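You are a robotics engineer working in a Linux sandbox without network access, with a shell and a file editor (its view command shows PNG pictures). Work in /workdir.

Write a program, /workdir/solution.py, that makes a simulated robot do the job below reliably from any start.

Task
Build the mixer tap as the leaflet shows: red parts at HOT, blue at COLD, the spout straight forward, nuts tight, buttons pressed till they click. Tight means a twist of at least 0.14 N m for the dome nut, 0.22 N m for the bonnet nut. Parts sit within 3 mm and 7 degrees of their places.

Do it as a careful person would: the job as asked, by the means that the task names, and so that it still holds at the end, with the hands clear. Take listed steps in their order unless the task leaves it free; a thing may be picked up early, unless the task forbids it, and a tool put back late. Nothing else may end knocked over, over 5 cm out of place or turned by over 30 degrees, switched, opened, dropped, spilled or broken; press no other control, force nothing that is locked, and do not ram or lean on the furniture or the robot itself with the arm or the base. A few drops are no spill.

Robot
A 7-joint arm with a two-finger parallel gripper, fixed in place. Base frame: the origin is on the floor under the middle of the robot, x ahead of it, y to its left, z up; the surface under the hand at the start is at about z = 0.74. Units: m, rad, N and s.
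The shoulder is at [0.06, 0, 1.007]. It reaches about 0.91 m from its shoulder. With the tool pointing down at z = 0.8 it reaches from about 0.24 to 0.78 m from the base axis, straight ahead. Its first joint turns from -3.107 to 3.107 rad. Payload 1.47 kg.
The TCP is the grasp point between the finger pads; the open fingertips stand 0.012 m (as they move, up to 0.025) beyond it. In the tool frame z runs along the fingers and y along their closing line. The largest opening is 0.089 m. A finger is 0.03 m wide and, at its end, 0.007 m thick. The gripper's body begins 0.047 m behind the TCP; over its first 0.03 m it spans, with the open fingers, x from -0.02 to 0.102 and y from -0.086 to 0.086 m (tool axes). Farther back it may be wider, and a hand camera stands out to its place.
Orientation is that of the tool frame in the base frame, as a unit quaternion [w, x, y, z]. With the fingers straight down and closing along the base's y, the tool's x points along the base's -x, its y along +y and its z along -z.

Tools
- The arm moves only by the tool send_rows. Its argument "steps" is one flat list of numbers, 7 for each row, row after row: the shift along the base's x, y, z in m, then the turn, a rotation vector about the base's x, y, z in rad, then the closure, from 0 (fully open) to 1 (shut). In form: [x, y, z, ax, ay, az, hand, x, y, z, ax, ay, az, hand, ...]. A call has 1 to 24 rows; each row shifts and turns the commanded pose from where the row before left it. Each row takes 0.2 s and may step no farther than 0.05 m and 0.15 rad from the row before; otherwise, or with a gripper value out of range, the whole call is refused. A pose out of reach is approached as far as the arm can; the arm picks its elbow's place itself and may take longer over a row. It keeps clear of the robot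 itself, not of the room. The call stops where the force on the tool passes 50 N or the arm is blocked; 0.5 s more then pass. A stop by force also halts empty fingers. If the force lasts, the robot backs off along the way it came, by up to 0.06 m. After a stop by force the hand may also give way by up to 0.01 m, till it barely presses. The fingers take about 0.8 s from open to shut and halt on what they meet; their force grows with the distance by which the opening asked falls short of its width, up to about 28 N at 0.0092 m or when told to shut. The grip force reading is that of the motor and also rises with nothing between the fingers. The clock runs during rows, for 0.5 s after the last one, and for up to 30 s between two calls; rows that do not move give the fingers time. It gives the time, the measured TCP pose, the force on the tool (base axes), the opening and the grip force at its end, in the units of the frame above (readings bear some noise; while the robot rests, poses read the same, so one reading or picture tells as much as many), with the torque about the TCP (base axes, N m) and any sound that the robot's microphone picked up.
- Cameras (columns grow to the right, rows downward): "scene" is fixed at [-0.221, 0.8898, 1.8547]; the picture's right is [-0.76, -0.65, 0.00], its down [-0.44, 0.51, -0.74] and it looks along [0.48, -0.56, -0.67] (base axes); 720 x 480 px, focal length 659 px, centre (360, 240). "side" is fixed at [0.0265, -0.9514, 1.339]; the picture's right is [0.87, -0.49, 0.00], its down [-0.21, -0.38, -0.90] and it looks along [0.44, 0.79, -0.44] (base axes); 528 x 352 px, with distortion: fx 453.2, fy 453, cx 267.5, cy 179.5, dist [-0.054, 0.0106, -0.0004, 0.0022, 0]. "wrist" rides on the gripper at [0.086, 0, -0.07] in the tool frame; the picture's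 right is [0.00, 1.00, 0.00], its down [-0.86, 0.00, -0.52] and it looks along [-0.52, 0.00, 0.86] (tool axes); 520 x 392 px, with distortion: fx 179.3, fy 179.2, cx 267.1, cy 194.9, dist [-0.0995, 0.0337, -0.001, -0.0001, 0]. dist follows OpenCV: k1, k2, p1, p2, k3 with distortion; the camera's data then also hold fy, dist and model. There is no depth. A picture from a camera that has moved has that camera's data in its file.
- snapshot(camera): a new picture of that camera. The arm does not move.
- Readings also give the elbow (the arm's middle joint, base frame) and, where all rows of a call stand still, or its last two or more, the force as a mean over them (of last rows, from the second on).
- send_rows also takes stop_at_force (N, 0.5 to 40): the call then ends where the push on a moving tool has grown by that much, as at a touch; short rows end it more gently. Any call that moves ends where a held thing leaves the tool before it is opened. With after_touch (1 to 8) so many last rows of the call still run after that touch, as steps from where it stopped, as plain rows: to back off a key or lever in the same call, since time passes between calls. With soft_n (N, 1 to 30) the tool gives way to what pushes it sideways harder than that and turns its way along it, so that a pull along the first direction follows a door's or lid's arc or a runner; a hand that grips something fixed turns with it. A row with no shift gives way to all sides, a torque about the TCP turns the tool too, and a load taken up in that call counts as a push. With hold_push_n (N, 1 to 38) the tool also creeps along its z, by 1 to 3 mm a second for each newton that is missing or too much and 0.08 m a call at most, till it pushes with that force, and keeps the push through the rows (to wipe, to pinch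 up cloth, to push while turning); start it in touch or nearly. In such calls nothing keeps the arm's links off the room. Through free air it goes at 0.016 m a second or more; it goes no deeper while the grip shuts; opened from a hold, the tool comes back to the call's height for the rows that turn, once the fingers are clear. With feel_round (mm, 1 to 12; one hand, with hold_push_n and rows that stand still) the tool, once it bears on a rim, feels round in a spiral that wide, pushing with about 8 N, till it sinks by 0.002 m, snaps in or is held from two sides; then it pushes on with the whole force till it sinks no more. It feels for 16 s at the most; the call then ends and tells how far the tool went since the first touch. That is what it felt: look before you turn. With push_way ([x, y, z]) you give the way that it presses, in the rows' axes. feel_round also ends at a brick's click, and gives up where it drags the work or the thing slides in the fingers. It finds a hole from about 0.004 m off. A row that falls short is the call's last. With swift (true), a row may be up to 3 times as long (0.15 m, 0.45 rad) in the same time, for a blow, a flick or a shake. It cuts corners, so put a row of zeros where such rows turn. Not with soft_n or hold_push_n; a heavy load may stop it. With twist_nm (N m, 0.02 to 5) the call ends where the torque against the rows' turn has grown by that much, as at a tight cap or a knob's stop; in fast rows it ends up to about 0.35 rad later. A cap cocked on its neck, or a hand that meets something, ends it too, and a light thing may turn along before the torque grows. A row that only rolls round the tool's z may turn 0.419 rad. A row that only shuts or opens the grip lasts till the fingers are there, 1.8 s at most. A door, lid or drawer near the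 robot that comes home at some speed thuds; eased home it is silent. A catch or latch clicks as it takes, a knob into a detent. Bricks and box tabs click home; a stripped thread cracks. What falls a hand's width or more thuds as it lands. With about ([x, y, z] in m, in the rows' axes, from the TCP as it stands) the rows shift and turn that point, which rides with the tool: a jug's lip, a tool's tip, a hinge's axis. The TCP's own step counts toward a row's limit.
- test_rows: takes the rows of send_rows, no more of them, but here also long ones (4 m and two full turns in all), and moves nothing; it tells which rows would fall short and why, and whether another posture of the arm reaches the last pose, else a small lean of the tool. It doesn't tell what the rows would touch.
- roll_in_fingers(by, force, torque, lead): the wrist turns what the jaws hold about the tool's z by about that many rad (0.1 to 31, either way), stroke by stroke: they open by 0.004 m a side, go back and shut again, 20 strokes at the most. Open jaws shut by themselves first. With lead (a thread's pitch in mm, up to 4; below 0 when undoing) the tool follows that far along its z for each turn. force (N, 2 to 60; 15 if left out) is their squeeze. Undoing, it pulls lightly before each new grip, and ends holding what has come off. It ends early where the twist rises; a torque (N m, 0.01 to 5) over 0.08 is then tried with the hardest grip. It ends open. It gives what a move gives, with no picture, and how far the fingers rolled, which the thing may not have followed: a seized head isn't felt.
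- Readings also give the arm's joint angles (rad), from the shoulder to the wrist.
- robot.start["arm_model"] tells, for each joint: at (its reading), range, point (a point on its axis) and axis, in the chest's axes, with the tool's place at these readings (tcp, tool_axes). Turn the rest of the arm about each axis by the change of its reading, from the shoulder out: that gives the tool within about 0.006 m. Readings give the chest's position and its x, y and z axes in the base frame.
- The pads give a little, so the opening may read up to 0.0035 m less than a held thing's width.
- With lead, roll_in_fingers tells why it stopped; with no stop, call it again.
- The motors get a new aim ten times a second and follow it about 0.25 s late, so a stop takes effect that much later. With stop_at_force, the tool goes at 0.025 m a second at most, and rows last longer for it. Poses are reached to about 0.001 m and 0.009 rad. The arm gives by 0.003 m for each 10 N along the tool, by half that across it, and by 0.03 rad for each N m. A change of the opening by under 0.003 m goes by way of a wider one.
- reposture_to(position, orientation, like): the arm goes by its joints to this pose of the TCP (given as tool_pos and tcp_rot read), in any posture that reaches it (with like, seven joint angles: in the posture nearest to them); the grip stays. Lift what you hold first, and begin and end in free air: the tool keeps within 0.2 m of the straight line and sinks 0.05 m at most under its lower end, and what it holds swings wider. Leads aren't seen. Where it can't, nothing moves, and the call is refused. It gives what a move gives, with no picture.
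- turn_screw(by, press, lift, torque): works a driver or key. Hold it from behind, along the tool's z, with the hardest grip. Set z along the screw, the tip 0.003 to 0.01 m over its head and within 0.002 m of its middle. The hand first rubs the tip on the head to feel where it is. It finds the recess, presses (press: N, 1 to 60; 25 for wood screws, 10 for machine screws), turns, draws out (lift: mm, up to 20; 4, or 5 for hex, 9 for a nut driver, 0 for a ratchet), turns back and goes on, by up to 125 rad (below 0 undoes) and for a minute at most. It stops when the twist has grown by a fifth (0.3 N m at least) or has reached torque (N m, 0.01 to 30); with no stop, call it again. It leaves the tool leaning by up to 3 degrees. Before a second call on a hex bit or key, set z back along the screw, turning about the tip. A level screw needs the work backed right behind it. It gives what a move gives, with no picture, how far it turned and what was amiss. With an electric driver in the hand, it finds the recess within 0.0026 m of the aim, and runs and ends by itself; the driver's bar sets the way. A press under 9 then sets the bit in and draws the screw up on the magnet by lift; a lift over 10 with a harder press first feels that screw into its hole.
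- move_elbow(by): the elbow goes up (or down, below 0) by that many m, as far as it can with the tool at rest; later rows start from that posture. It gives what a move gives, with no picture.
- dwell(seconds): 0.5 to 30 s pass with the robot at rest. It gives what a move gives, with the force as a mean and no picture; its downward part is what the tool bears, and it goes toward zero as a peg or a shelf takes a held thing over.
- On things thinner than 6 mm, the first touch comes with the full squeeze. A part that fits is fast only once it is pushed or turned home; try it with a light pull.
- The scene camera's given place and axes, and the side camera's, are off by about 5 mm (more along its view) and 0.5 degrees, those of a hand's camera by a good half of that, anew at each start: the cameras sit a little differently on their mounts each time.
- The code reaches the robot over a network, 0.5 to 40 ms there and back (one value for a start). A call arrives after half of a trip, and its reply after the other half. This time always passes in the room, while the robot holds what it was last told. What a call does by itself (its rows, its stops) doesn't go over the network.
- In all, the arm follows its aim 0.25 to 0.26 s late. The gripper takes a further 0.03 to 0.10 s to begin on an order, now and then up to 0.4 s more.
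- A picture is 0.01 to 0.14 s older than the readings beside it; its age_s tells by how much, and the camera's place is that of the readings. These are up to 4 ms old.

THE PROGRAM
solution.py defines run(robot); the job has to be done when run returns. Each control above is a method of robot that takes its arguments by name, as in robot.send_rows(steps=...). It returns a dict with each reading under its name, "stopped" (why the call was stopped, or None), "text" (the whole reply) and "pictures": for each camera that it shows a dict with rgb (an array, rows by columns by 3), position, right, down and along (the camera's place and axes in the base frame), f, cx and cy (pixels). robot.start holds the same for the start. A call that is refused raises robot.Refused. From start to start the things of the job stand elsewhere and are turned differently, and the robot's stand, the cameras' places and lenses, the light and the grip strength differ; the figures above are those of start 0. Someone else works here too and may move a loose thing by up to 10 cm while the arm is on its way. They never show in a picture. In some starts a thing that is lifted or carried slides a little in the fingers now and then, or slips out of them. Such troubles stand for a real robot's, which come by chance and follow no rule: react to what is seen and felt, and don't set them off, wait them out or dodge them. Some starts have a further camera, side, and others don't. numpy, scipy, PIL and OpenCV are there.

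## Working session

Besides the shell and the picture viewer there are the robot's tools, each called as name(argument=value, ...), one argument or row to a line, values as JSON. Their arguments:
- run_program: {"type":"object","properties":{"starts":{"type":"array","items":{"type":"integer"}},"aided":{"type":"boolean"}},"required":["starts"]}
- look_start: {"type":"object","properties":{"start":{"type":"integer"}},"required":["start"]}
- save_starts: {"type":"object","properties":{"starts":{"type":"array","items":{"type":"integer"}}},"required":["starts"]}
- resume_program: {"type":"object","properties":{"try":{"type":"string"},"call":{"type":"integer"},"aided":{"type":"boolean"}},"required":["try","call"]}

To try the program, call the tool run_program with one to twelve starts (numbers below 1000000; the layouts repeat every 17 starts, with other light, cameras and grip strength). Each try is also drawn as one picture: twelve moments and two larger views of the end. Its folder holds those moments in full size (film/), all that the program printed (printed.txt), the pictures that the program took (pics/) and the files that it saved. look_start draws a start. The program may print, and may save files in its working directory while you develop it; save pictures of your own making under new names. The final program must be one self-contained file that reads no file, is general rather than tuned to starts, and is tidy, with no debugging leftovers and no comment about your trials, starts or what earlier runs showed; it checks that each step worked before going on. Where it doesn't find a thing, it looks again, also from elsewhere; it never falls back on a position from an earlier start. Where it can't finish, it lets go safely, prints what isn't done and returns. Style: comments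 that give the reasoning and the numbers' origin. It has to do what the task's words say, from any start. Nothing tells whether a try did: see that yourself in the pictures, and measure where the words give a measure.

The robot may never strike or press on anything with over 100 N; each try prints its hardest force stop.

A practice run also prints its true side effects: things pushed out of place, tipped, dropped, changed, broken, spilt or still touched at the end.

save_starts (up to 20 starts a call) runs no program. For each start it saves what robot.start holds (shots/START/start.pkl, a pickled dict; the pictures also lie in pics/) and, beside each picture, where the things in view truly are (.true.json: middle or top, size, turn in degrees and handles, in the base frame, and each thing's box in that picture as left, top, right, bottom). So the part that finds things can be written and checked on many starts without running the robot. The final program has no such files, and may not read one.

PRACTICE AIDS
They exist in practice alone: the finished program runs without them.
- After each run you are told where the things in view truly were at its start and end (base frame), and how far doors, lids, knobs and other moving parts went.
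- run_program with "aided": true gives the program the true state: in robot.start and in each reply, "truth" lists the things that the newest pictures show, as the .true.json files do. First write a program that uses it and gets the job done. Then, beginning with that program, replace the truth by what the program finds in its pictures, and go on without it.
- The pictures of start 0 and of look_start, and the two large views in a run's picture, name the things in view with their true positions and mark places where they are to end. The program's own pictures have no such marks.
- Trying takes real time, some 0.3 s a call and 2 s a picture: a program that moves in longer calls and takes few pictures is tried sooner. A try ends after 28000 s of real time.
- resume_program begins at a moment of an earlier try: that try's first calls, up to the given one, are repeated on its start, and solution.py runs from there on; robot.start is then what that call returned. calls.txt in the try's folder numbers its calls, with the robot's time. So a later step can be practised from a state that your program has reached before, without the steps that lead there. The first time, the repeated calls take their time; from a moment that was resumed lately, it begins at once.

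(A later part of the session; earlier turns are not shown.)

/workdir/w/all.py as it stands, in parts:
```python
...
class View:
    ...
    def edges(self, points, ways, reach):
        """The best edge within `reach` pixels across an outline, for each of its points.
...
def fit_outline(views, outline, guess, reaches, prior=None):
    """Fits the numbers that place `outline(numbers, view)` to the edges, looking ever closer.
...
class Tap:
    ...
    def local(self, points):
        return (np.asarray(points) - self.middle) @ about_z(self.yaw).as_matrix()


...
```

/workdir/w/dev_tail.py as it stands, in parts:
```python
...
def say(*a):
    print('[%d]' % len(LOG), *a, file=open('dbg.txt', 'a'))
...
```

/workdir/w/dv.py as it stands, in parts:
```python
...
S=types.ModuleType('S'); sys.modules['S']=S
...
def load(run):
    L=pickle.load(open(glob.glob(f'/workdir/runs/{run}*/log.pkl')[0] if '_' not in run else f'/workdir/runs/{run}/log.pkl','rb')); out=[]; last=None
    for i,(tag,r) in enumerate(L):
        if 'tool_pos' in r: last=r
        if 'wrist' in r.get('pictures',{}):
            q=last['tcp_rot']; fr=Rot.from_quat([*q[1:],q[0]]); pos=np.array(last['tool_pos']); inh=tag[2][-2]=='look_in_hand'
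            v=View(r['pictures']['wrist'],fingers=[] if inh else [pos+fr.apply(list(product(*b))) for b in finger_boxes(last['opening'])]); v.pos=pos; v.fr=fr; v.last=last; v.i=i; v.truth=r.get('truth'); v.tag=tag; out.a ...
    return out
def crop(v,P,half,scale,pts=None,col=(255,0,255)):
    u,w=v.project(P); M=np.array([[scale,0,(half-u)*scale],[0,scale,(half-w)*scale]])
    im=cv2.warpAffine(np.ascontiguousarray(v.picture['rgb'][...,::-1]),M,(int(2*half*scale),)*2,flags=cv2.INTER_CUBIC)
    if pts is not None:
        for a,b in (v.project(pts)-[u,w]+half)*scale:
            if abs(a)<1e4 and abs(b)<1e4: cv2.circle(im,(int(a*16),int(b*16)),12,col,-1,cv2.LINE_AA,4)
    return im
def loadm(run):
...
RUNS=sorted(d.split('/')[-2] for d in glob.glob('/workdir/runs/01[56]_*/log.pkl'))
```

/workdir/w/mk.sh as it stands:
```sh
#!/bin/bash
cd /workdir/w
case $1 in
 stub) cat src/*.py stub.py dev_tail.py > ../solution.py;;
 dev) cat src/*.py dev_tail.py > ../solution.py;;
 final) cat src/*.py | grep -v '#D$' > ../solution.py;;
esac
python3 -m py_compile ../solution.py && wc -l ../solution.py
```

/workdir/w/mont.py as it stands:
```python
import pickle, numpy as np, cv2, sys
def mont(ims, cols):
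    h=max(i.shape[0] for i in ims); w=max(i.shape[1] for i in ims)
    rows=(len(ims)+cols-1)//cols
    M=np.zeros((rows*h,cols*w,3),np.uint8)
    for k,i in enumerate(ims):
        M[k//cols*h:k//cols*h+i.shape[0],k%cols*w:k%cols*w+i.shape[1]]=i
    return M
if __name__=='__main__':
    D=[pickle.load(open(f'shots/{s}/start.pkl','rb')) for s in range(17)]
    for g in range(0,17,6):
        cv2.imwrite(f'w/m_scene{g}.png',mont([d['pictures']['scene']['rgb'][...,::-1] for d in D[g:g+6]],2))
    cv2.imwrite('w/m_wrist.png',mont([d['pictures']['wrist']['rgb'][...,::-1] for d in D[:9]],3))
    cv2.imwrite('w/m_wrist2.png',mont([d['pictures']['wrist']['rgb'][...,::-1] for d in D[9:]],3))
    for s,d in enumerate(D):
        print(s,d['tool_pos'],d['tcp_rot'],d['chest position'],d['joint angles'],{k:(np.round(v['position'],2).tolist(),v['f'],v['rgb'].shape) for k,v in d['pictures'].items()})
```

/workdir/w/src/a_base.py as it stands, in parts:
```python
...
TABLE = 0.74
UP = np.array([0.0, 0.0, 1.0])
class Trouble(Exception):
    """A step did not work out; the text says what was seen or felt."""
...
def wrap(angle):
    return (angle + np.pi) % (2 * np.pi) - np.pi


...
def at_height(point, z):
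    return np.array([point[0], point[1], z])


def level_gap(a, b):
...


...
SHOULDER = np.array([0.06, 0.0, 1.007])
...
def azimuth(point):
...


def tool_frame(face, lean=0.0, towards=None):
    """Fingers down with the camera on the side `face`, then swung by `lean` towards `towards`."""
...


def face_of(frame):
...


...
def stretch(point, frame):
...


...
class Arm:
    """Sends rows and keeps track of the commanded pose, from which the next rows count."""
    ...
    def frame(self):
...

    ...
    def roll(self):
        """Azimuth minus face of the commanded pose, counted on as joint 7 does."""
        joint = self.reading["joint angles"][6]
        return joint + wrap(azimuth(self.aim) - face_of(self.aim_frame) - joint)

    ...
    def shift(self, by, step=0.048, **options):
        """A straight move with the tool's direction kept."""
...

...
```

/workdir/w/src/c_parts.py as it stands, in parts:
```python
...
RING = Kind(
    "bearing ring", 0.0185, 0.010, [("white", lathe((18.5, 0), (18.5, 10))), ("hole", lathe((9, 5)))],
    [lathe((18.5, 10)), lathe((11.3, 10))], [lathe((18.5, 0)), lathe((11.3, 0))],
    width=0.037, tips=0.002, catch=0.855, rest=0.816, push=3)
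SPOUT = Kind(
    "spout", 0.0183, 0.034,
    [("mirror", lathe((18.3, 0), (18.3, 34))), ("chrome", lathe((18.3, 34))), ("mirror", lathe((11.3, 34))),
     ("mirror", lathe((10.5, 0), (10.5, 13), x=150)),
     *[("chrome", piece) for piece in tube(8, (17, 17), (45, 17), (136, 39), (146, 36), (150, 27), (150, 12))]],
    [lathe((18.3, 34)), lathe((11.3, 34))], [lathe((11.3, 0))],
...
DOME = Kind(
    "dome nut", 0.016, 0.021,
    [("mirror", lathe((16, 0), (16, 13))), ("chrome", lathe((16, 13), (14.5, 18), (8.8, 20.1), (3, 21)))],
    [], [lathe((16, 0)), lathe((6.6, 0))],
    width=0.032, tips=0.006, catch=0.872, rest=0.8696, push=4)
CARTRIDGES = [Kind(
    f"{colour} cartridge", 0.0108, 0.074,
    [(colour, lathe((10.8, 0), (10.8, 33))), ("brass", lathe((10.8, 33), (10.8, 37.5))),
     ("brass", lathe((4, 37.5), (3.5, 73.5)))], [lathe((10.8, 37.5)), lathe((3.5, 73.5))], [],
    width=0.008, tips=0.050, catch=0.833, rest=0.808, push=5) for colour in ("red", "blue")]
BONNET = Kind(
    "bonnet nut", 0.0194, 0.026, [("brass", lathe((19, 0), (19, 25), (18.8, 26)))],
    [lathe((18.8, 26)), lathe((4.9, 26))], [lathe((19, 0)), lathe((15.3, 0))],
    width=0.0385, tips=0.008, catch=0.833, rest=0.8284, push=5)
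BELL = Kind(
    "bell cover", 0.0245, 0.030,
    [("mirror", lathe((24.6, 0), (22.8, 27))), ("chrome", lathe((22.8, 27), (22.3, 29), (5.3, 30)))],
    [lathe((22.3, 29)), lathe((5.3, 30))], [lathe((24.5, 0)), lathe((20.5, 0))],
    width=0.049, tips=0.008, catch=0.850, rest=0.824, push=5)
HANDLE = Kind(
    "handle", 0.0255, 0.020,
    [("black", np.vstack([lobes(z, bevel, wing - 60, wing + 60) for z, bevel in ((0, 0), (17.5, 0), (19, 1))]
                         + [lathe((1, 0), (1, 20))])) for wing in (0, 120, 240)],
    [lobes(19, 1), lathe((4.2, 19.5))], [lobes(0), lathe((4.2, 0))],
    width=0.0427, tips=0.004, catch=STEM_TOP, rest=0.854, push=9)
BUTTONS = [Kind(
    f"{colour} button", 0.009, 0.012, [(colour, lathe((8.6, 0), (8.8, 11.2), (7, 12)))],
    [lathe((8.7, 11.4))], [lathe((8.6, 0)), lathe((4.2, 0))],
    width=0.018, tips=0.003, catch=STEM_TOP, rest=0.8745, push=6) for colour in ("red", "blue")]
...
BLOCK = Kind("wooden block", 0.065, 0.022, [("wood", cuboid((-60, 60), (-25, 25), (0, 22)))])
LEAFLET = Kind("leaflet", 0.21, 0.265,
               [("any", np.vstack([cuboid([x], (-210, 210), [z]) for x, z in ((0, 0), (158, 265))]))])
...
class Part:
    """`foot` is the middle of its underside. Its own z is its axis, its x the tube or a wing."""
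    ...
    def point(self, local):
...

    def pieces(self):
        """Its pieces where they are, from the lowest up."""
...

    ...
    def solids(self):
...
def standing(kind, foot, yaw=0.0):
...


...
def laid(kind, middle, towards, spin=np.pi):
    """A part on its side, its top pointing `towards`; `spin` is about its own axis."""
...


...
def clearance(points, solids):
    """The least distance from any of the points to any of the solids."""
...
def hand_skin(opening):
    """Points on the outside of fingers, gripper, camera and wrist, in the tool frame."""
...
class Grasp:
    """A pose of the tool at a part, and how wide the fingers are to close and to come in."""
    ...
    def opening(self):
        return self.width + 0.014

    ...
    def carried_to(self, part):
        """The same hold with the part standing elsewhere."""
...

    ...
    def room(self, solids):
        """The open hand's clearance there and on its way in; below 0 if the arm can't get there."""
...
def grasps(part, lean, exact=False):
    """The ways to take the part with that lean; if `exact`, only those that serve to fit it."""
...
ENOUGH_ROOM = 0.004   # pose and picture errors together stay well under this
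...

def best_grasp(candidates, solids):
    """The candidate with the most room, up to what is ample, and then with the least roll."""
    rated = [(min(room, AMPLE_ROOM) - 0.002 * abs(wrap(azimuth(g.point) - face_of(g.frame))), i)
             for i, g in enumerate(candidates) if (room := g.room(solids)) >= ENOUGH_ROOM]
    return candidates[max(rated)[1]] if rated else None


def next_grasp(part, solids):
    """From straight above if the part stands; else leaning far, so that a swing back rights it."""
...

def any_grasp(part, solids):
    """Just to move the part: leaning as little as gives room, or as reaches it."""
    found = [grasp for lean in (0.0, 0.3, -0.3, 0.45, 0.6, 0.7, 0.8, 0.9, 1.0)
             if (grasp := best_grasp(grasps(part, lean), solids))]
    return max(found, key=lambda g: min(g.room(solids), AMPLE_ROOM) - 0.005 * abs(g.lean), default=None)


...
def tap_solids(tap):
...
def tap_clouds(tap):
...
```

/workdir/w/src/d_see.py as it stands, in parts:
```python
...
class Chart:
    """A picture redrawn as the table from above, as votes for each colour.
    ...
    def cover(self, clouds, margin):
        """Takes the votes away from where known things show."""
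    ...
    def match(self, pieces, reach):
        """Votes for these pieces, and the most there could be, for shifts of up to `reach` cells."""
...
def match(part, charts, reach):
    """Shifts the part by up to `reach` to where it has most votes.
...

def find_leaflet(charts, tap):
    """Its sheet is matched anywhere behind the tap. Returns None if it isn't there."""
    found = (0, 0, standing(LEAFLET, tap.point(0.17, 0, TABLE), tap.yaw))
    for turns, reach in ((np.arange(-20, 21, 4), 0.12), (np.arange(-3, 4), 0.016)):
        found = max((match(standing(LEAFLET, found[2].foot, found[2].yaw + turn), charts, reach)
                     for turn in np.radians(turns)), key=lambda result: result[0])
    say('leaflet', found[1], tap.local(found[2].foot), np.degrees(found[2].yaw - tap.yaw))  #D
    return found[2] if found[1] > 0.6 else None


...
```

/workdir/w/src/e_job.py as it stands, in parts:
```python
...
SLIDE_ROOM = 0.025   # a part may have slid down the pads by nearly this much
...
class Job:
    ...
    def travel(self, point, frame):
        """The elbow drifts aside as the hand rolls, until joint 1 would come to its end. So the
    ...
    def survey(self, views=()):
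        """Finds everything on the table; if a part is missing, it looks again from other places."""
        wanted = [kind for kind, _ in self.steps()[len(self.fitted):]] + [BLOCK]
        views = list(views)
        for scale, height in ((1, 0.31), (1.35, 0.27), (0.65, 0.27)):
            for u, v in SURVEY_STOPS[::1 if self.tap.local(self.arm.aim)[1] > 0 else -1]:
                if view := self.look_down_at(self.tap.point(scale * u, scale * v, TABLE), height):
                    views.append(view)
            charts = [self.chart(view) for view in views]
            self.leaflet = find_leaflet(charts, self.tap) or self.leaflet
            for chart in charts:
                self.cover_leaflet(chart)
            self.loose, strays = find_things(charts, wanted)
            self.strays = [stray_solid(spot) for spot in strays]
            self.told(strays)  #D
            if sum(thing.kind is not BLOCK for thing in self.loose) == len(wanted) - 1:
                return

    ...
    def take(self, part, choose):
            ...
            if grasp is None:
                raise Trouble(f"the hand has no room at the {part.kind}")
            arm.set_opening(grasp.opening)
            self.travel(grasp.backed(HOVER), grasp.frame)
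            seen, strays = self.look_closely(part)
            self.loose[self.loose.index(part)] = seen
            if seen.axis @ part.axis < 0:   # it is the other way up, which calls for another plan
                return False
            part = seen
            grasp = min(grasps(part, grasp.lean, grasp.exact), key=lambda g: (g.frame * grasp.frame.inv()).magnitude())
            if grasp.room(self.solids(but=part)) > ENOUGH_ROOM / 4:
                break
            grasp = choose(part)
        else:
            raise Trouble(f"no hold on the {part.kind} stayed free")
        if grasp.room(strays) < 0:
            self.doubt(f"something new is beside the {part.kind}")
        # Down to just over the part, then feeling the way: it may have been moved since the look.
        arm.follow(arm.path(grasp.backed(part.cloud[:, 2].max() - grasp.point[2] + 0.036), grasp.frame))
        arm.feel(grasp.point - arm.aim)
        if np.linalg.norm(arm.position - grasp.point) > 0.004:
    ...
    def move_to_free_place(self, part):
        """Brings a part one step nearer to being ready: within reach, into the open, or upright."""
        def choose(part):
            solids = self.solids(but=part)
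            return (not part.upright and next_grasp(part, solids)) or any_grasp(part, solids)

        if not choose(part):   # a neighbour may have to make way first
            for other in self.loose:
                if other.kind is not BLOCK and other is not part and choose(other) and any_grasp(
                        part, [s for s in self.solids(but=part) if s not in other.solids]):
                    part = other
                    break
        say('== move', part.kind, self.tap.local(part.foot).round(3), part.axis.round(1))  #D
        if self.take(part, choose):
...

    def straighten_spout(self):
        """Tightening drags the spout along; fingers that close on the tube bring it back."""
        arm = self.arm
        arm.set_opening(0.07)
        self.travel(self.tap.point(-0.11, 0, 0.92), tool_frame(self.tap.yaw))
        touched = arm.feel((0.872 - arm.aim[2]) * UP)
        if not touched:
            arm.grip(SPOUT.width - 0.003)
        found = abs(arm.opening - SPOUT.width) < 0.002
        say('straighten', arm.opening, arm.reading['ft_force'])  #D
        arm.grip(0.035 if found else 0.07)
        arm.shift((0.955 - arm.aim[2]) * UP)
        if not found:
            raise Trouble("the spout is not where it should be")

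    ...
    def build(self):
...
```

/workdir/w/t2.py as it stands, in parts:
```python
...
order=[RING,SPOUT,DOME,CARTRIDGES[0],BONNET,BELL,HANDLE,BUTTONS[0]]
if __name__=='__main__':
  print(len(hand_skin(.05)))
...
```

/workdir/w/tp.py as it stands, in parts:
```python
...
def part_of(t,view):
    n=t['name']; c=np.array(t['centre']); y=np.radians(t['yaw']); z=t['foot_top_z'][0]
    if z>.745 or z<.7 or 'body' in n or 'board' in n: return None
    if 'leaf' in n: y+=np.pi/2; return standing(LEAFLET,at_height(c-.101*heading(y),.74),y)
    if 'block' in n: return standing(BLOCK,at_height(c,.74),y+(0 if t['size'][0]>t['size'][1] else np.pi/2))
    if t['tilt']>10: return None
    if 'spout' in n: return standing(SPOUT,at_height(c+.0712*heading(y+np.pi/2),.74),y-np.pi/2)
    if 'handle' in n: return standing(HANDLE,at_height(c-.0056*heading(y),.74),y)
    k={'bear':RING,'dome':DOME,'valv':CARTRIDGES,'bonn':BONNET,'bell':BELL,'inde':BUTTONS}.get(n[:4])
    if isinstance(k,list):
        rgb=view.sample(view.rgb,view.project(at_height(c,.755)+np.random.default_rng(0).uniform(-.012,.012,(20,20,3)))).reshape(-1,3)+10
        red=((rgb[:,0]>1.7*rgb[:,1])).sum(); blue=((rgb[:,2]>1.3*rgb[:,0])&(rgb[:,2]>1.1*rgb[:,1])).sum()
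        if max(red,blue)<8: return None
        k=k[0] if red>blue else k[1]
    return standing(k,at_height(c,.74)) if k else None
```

```bash
cd /workdir/w && cat > mklay.py <<'E'
from tp import *
out={}
for r in RUNS:
    V,tap=loadm(r); T=[]
    for v in V[:13]:
        if v.tag[2][-2] not in ('look_down_at','find_tap'): continue
        for t in v.truth:
            p=part_of(t,v)
            if p is None and 'valv' in t['name'] and t['tilt']>45: p=laid(CARTRIDGES[0],np.array(t['centre']),np.radians(112))
            if p and all(level_gap(p.foot,q.foot)>.005 for q in T): T.append(p)
    c=[p for p in T if p.kind in CARTRIDGES]
    if len(c)==2 and c[0].kind is c[1].kind: (c[0] if c[0].lying else c[1]).kind=CARTRIDGES[1]
    print(r,len(T),end='; ')
    if len(T)==15: out[r]=(tap.middle,tap.yaw,[(p.kind.name,p.foot,p.frame.as_quat()) for p in T])
pickle.dump(out,open('lay.pkl','wb'))
E
python3 mklay.py
cat > fake.py <<'E'
# kinematic planning test
from dv import *
import time,traceback
KN={k.name:k for k in [RING,SPOUT,DOME,*CARTRIDGES,BONNET,BELL,HANDLE,*BUTTONS,BLOCK,LEAFLET]}
LAY=pickle.load(open('lay.pkl','rb')); MSG=[]
S.say=lambda *a: MSG.append(' '.join(map(str,a)))
S.print=lambda *a: None
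class R:
    Refused=KeyError
    def __init__(s): s.p=np.array([.44,-.15,1.1]); s.f=tool_frame(0.); s.j7=azimuth(s.p); s.o=.0885; s.start=s.rd(); s.n=0; s.worst=(1,'')
    def rd(s):
        x,y,z,w=s.f.as_quat(); return dict(tool_pos=s.p.copy(),tcp_rot=[w,x,y,z],opening=s.o,text='',stopped=None,grasp_force=0,ft_force=0,**{'joint angles':[0,0,0,0,0,0,s.j7]})
    def send_rows(s,steps,**k):
        J=s.job
        for r in np.reshape(steps,(-1,7)):
            assert np.linalg.norm(r[:3])<=.05 and (np.linalg.norm(r[3:6])<=.15 or abs(r[3:5]).max()<1e-9), r
            s.p=s.p+r[:3]; s.f=Rot.from_rotvec(r[3:6])*s.f; s.j7+=wrap(azimuth(s.p)-face_of(s.f)-s.j7); s.o=max(.0885*(1-r[6]),J.w if r[6]==1 else 0); s.n+=1
            sk=s.p+s.f.apply(hand_skin(round(s.o,3)))
            c=clearance(sk,J.solids(but=J.target)); who=[f.name for f in traceback.extract_stack()[-6:-2]]
            if c<s.worst[0] and 'straighten_spout' not in who: s.worst=(round(c,4),who,str(J.target and J.target.kind))
            if stretch(s.p,s.f)>.652 or abs(s.j7)>3.0: raise Trouble('LIMIT %.3f %.2f %s'%(stretch(s.p,s.f),s.j7,who))
        return s.rd()
class J(Job):
    target=None; w=0
    def survey(s,v=()): 
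        if s.arm.aim[2]<.95: s.arm.shift((.95-s.arm.aim[2])*UP) if stretch(at_height(s.arm.aim,.95),s.arm.aim_frame)<.645 else None
    def look_closely(s,p): s.target=p; return p,[]
    def look_in_hand(s): pass
    def lower_onto(s,place):
        g=s.held.carried_to(place); s.travel(g.point+(.882+.025-place.kind.rest)*UP,g.frame); s.target=None; s.arm.heard='snap'; return True
    def screw_down(s,p): pass
    def straighten_spout(s): pass
    def put_down(s,p):
        a=s.arm; f=a.feel; a.feel=lambda by,force=5: f(-SLIDE_ROOM*UP); n=len(s.loose); g=s.arm.shift
        s.loose=Hook(s.loose); s.loose.j=s
        try: Job.put_down(s,p)
        finally: a.feel=f; s.loose=list(s.loose)
class Hook(list):
    def append(s,x): s.j.target=x; list.append(s,x)
_g=Arm.grip
def grip(a,o):
    if o==0: a.robot.job.w=a.robot.job.gw
    _g(a,o)
Arm.grip=grip
_r=Grasp.backed
def make(name):
    mid,yaw,P=LAY[name]; r=R(); j=J(r); r.job=j; j.tap=Tap(mid,yaw); j.fixed=tap_solids(j.tap)
    P=[Part(KN[k],f,Rot.from_quat(q)) for k,f,q in P]; j.leaflet=[p for p in P if p.kind is LEAFLET][0]; j.loose=[p for p in P if p.kind is not LEAFLET]
    def b(g,by): j.gw=g.width; return _r(g,by)
    Grasp.backed=b
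    return j
def summary(name,j,t0,res):
    print(name,res,'rows',j.robot.n,'cpu %.0f'%(time.time()-t0),'worst',j.robot.worst if j.robot.worst[0]<.003 else '','moves',[m[8:] for m in MSG if m.startswith('== move')][:8],{m[:110] for m in MSG if 'TROUBLE' in m} or '',flush=True)
if __name__=='__main__':
  for name in (sys.argv[1:] or LAY):
    MSG.clear(); j=make(name); t0=time.time(); j.find_tap=lambda: ()
    try: j.build(); res='ok'
    except Trouble as e: res='FAIL %s'%e
    summary(name,j,t0,res)
E
timeout 560 python3 fake.py
```

```text
015_start0 15; 015_start13 15; 015_start2 15; 016_start18 15; 016_start20 15; 016_start21 15; 016_start22 15; 016_start23 15; 016_start24 15; 016_start25 15; 016_start26 15; 016_start27 15; 016_start28 15; 016_start29 15; 016_start32 15; 015_start0 ok rows 699 cpu 2 worst  moves ['bonnet nut [-0.176  0.044  0.74 ] [0. 0. 1.]', 'blue cartridge [-0.011  0.164  0.751] [-0.4  0.9  0. ]', 'bell cover [ 0.166 -0.483  0.74 ] [0. 0. 1.]', 'blue button [0.174 0.392 0.74 ] [0. 0. 1.]'] 
015_start13 ok rows 700 cpu 3 worst  moves ['bell cover [-0.123  0.05   0.74 ] [0. 0. 1.]', 'bell cover [ 0.086 -0.087  0.74 ] [0. 0. 1.]', 'spout [ 0.006 -0.379  0.74 ] [0. 0. 1.]'] 
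015_start2 ok rows 570 cpu 3 worst  moves ['bell cover [-0.106  0.001  0.74 ] [0. 0. 1.]'] 
016_start18 ok rows 637 cpu 2 worst  moves ['handle [-0.115  0.02   0.74 ] [0. 0. 1.]', 'spout [ 0.243 -0.395  0.74 ] [0. 0. 1.]', 'blue button [0.141 0.332 0.74 ] [0. 0. 1.]'] 
016_start20 ok rows 640 cpu 1 worst  moves ['spout [-0.097 -0.375  0.74 ] [0. 0. 1.]', 'red cartridge [0.254 0.288 0.74 ] [0. 0. 1.]'] 
016_start21 ok rows 714 cpu 3 worst  moves ['bell cover [-0.189 -0.011  0.74 ] [0. 0. 1.]', 'handle [-0.098 -0.001  0.74 ] [0. 0. 1.]', 'spout [ 0.061 -0.23   0.74 ] [0. 0. 1.]', 'bell cover [-0.192 -0.373  0.74 ] [0. 0. 1.]'] 
016_start22 ok rows 632 cpu 3 worst  moves ['dome nut [-0.116 -0.058  0.74 ] [0. 0. 1.]', 'red cartridge [0.128 0.319 0.74 ] [0. 0. 1.]', 'handle [ 0.084 -0.403  0.74 ] [0. 0. 1.]'] 
016_start23 ok rows 626 cpu 2 worst  moves ['handle [ 0.213 -0.265  0.74 ] [0. 0. 1.]', 'red button [0.113 0.255 0.74 ] [0. 0. 1.]', 'blue button [0.141 0.387 0.74 ] [0. 0. 1.]'] 
016_start24 ok rows 627 cpu 3 worst  moves ['dome nut [-0.147 -0.024  0.74 ] [0. 0. 1.]', 'bonnet nut [-0.175  0.046  0.74 ] [0. 0. 1.]'] 
016_start25 ok rows 643 cpu 3 worst  moves ['bonnet nut [-0.091  0.041  0.74 ] [0. 0. 1.]', 'blue button [0.104 0.447 0.74 ] [0. 0. 1.]'] 
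016_start26 ok rows 645 cpu 4 worst  moves ['red cartridge [-0.142 -0.008  0.74 ] [0. 0. 1.]', 'handle [-0.074 -0.08   0.74 ] [0. 0. 1.]', 'blue cartridge [-0.096  0.026  0.74 ] [0. 0. 1.]'] 
016_start27 ok rows 594 cpu 2 worst  moves ['red cartridge [0.226 0.236 0.74 ] [0. 0. 1.]'] 
016_start28 FAIL the hand has no room at the blue button rows 590 cpu 4 worst  moves ['bonnet nut [-0.144 -0.004  0.74 ] [0. 0. 1.]', 'blue button [0.207 0.27  0.74 ] [0. 0. 1.]', 'blue button [0.207 0.27  0.74 ] [0. 0. 1.]', 'blue button [0.207 0.27  0.74 ] [0. 0. 1.]', 'blue button [0.207 0.27  0.74 ] [0. 0. 1.]', 'blue button [0.207 0.27  0.74 ] [0. 0. 1.]', 'blue button [0.207 0.27  0.74 ] [0. 0. 1.]', 'blue button [0.207 0.27  0.74 ] [0. 0. 1.]'] {'TROUBLE the hand has no room at the blue button snap'}
016_start29 ok rows 679 cpu 3 worst  moves ['handle [ 0.094 -0.055  0.74 ] [0. 0. 1.]', 'bonnet nut [-0.106 -0.045  0.74 ] [0. 0. 1.]', 'bell cover [ 0.074 -0.47   0.74 ] [0. 0. 1.]'] 
016_start32 ok rows 692 cpu 3 worst  moves ['dome nut [-0.118  0.002  0.74 ] [0. 0. 1.]', 'bearing ring [-0.038  0.242  0.74 ] [0. 0. 1.]', 'spout [ 0.022 -0.518  0.74 ] [0. 0. 1.]', 'red button [-0.094  0.324  0.74 ] [0. 0. 1.]'] 
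```

```bash
cd /workdir/w && cat > f2.py <<'E'
from fake import *
j=make('016_start28'); p=[p for p in j.loose if p.kind is BUTTONS[1]][0]
print(j.tap.local(j.leaflet.foot),np.degrees(j.leaflet.yaw-j.tap.yaw),level_gap(p.foot,SHOULDER),np.degrees(azimuth(p.foot)-j.tap.yaw))
print([(str(q.kind),j.tap.local(q.foot)[:2].round(3)) for q in j.loose if level_gap(q.foot,p.foot)<.2])
for lean in (.3,.45,.6,.7,.8,.9,1,1.1):
    G=[g for g in grasps(p,lean) if g.room([])>0]
    print(lean,[(round(np.degrees(face_of(g.frame)-j.tap.yaw)),round(1e3*g.room(j.leaflet.solids)),round(1e3*g.room(j.fixed+[s for q in j.loose if q.kind is BLOCK for s in q.solids]))) for g in G])
E
python3 f2.py
```

```text
[0.1301 0.0315 0.74  ] -0.8220164789009153 0.802860510923286 17.655431859689806
[('blue button', array([0.207, 0.27 ])), ('wooden block', array([0.044, 0.311]))]
0.3 []
0.45 [(-15, -56, 63), (-5, -37, 65), (5, -42, 63), (15, -48, 63), (25, -54, 63), (35, -59, 63), (45, -61, 63)]
0.6 [(-25, -60, 52), (-15, -46, 52), (-5, -32, 56), (5, -42, 54), (15, -47, 52), (25, -51, 52), (35, -56, 52), (45, -61, 52), (55, -63, 59), (65, -68, 70)]
0.7 [(-35, -54, 44), (-25, -59, 44), (-15, -24, 44), (-5, -29, 51), (5, -43, 49), (15, -47, 44), (25, -52, 44), (35, -57, 44), (45, -62, 47), (55, -62, 54), (65, -69, 64)]
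0.8 [(-35, -52, 38), (-25, -56, 36), (-15, -19, 38), (-5, -25, 42), (5, -42, 42), (15, -49, 38), (25, -53, 36), (35, -57, 38), (45, -61, 42), (55, -66, 47), (65, -70, 55)]
0.9 [(-35, 0, 32), (-25, -10, 32), (-15, -16, 32), (-5, -22, 36), (5, -42, 32), (15, -48, 32), (25, -52, 32), (35, -57, 32), (45, -62, 36), (55, -66, 35), (65, -71, 37)]
1 [(-35, 2, 23), (-25, -8, 22), (-15, -13, 23), (-5, -19, 23), (5, -42, 23), (15, -47, 23), (25, -52, 21), (35, -57, 13), (45, -62, 20), (55, -67, 13), (65, -72, 21)]
1.1 [(-35, 3, 7), (-25, 2, 7), (-15, -12, 7), (-5, -18, 7), (5, -42, 7), (15, -47, 7), (25, -52, 7), (35, -57, -1), (45, -62, -3), (55, -67, -5), (65, -73, 14)]
```

```bash
cd /workdir/w && cat > t7.py <<'E'
from tp import *
S.say=lambda *a:None
for r in RUNS[::2]+['016_start28']:
    V,tap=loadm(r); V=V[:4]+[v for v in V[4:13] if v.tag[2][-2]=='look_down_at']
    C=[Chart(v,tap) for v in V]
    for c in C: c.cover(tap_clouds(tap),2)
    leaf=find_leaflet(C,tap)
    t=[t for v in V for t in v.truth if 'leaf' in t['name']][0]; q=part_of(t,V[0])
    print(r,(1e3*q.frame.inv().apply(leaf.foot-q.foot)).round(1),np.degrees(leaf.yaw-q.yaw).round(1),t['size'])
v=V[-1] if tap.local(V[-1].eye)[1]>0 else V[4]
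ims=[]
for v in V[4:]:
    if tap.local(v.eye)[1]>.2:
        P=q.point(np.array([[x,y,0] for x in np.arange(0,.2,.01) for y in (.21,)]+[[x*.158,.21,x*.265] for x in np.arange(0,1,.03)]+[[0,y,0] for y in np.arange(0,.21,.01)]))
        ims.append(crop(v,q.point([.06,.21,.03]),90,2.5,P))
cv2.imwrite('/tmp/a.png',np.hstack(ims))
E
python3 t7.py
```

```text
015_start0 [ 4.9 -0.9  0. ] -0.1 [0.42, 0.193, 0.265]
015_start2 [ 5.2 -2.2  0. ] 0.3 [0.42, 0.193, 0.265]
016_start20 [ 6.  -3.8  0. ] -0.1 [0.42, 0.193, 0.265]
016_start22 [6.4 3.4 0. ] -0.0 [0.42, 0.193, 0.265]
016_start24 [ 4.1 -4.9  0. ] -0.0 [0.42, 0.193, 0.265]
016_start26 [6.1 5.9 0. ] -1.0 [0.42, 0.193, 0.265]
016_start28 [ 5.9 -1.5  0. ] -0.2 [0.42, 0.193, 0.265]
016_start32 [4.7 0.4 0. ] 0.3 [0.42, 0.193, 0.265]
016_start28 [ 5.9 -1.5  0. ] -0.2 [0.42, 0.193, 0.265]
```

View /tmp/a.png

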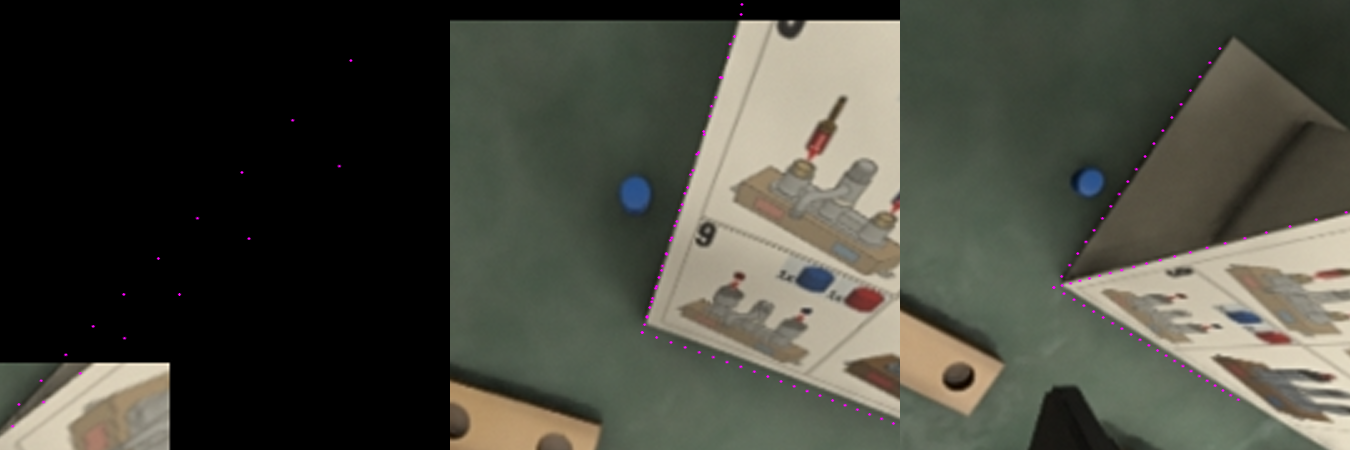

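```bash
cd /workdir/w && python3 - <<'E'
def sub(f,a,b,n=1):
    s=open(f).read(); assert s.count(a)>=1,(f,a); open(f,'w').write(s.replace(a,b,n))
C='src/c_parts.py'; D='src/d_see.py'; E='src/e_job.py'
sub(D,'''def find_leaflet(charts, tap):
    """Its sheet is matched anywhere behind the tap. Returns None if it isn't there."""
    found = (0, 0, standing(LEAFLET, tap.point(0.17, 0, TABLE), tap.yaw))
    for turns, reach in ((np.arange(-20, 21, 4), 0.12), (np.arange(-3, 4), 0.016)):
        found = max((match(standing(LEAFLET, found[2].foot, found[2].yaw + turn), charts, reach)
                     for turn in np.radians(turns)), key=lambda result: result[0])
    say('leaflet', found[1], tap.local(found[2].foot), np.degrees(found[2].yaw - tap.yaw))  #D
    return found[2] if found[1] > 0.6 else None
''','''def find_leaflet(charts, views):
    """Its sheet is matched anywhere behind the tap, then fitted by its lower corners' edges."""
    tap = charts[0].tap
    _, share, rough = max((match(standing(LEAFLET, tap.point(0.17, 0, TABLE), tap.yaw + turn), charts, 0.12)
                           for turn in np.radians(np.arange(-21, 22, 3))), key=lambda result: result[0])
    if share < 0.6:
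        return None
    left, right, left_top, right_top = LEAFLET.pieces[0][1]
    ends = ((left, right), (left, (left + left_top) / 2), (right, (right + right_top) / 2))
    points = np.vstack([np.linspace(a, b, 30) for a, b in ends])
    ways = np.repeat([b - a for a, b in ends], 30, 0)

    def placed(numbers):
        return standing(LEAFLET, at_height(numbers, TABLE), numbers[2])

    numbers, _ = fit_outline(views, lambda n, _: (placed(n).point(points), placed(n).frame.apply(ways)),
                             [*rough.foot[:2], rough.yaw], (6, 3, 2))
    say('leaflet', share, _, tap.local(placed(numbers).foot), np.degrees(numbers[2] - tap.yaw))  #D
    return placed(numbers)
''')
sub(E,'find_leaflet(charts, self.tap)','find_leaflet(charts, views)')
sub(C,'return self.width + 0.014','return self.width + 0.012')
sub(C,'def best_grasp(candidates, solids):','def best_grasp(candidates, solids, least=ENOUGH_ROOM):')
sub(C,'g.room(solids)) >= ENOUGH_ROOM]','g.room(solids)) >= least]')
sub(C,'''    found = [grasp for lean in (0.0, 0.3, -0.3, 0.45, 0.6, 0.7, 0.8, 0.9, 1.0)
             if (grasp := best_grasp(grasps(part, lean), solids))]''','''    found = [grasp for lean in (0.0, 0.3, -0.3, 0.45, 0.6, 0.7, 0.8, 0.9, 1.0, 1.1)
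             if (grasp := best_grasp(grasps(part, lean), solids, least))]''')
sub(C,'def any_grasp(part, solids):','def any_grasp(part, solids, least=ENOUGH_ROOM):')
sub(C,'0.002 * abs(wrap(azimuth(g.point) - face_of(g.frame)))','0.001 * abs(wrap(azimuth(g.point) - face_of(g.frame)))')
sub(E,'''        def choose(part):
            solids = self.solids(but=part)
            return (not part.upright and next_grasp(part, solids)) or any_grasp(part, solids)

        if not choose(part):   # a neighbour may have to make way first
            for other in self.loose:
                if other.kind is not BLOCK and other is not part and choose(other) and any_grasp(
                        part, [s for s in self.solids(but=part) if s not in other.solids]):
                    part = other
                    break
''','''        def choose(part, least=-0.001):   # at the worst a finger may brush what is beside it
            solids = self.solids(but=part)
            return (not part.upright and next_grasp(part, solids)) or any_grasp(part, solids, least)

        if not choose(part, ENOUGH_ROOM):   # a neighbour may have to make way first
            for other in sorted(self.loose, key=lambda other: level_gap(other.foot, part.foot))[1:5]:
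                if other.kind is not BLOCK and choose(other, ENOUGH_ROOM) and any_grasp(
                        part, [s for s in self.solids(but=part) if s not in other.solids]):
                    part = other
                    break
''')
sub(E,'''            part = seen
            grasp = min(grasps(part, grasp.lean, grasp.exact), key=lambda g: (g.frame * grasp.frame.inv()).magnitude())
            if grasp.room(self.solids(but=part)) > ENOUGH_ROOM / 4:
                break
''','''            part, planned = seen, min(grasp.room(self.solids(but=seen)), ENOUGH_ROOM)
            grasp = min(grasps(part, grasp.lean, grasp.exact),
                        key=lambda g: (g.frame * grasp.frame.inv()).magnitude())
            if grasp.room(self.solids(but=part)) > planned - 0.002:
                break
''')
E
sed -i 's/leaf=find_leaflet(C,tap)/leaf=find_leaflet(C,V)/' t7.py t3.py; sed -i 's/at_height(c-.101\*heading(y),.74)/at_height(c-.096*heading(y),.74)/' tp.py; python3 t7.py; python3 mklay.py >/dev/null; python3 fake.py | cut -c1-100
```

```text
015_start0 [ 0.  -1.5  0. ] -0.5 [0.42, 0.193, 0.265]
015_start2 [-1.7 -0.1  0. ] -0.4 [0.42, 0.193, 0.265]
016_start20 [1.4 0.3 0. ] -0.0 [0.42, 0.193, 0.265]
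016_start22 [ 1.  -0.2  0. ] -0.4 [0.42, 0.193, 0.265]
016_start24 [ 0.4 -1.9  0. ] 0.3 [0.42, 0.193, 0.265]
016_start26 [ 0.6 -0.8  0. ] -0.5 [0.42, 0.193, 0.265]
016_start28 [1. 2. 0.] -0.2 [0.42, 0.193, 0.265]
016_start32 [-0.   0.2  0. ] 1.3 [0.42, 0.193, 0.265]
016_start28 [1. 2. 0.] -0.2 [0.42, 0.193, 0.265]
015_start0 ok rows 700 cpu 2 worst  moves ['bonnet nut [-0.176  0.044  0.74 ] [0. 0. 1.]', 'blue car
015_start13 ok rows 673 cpu 3 worst  moves ['bell cover [-0.123  0.05   0.74 ] [0. 0. 1.]', 'bell co
015_start2 ok rows 596 cpu 2 worst  moves ['bell cover [-0.106  0.001  0.74 ] [0. 0. 1.]'] 
016_start18 ok rows 637 cpu 2 worst  moves ['handle [-0.115  0.02   0.74 ] [0. 0. 1.]', 'spout [ 0.2
016_start20 ok rows 643 cpu 1 worst  moves ['spout [-0.097 -0.375  0.74 ] [0. 0. 1.]', 'red cartridg
016_start21 ok rows 711 cpu 3 worst  moves ['bell cover [-0.189 -0.011  0.74 ] [0. 0. 1.]', 'handle 
016_start22 ok rows 631 cpu 3 worst  moves ['dome nut [-0.116 -0.058  0.74 ] [0. 0. 1.]', 'red cartr
016_start23 ok rows 611 cpu 2 worst  moves ['handle [ 0.213 -0.265  0.74 ] [0. 0. 1.]', 'red button 
016_start24 ok rows 635 cpu 3 worst  moves ['dome nut [-0.147 -0.024  0.74 ] [0. 0. 1.]', 'bonnet nu
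016_start25 ok rows 643 cpu 3 worst  moves ['bonnet nut [-0.091  0.041  0.74 ] [0. 0. 1.]', 'blue bu
016_start26 ok rows 676 cpu 4 worst  moves ['red cartridge [-0.142 -0.008  0.74 ] [0. 0. 1.]', 'hand
016_start27 ok rows 592 cpu 2 worst  moves ['red cartridge [0.226 0.236 0.74 ] [0. 0. 1.]'] 
016_start28 ok rows 669 cpu 3 worst  moves ['bonnet nut [-0.144 -0.004  0.74 ] [0. 0. 1.]', 'blue bu
016_start29 ok rows 680 cpu 3 worst  moves ['handle [ 0.094 -0.055  0.74 ] [0. 0. 1.]', 'bonnet nut 
016_start32 ok rows 692 cpu 3 worst  moves ['dome nut [-0.118  0.002  0.74 ] [0. 0. 1.]', 'bearing r
```

```bash
cd /workdir/w && bash mk.sh dev
```

```text
1708 ../solution.py
```

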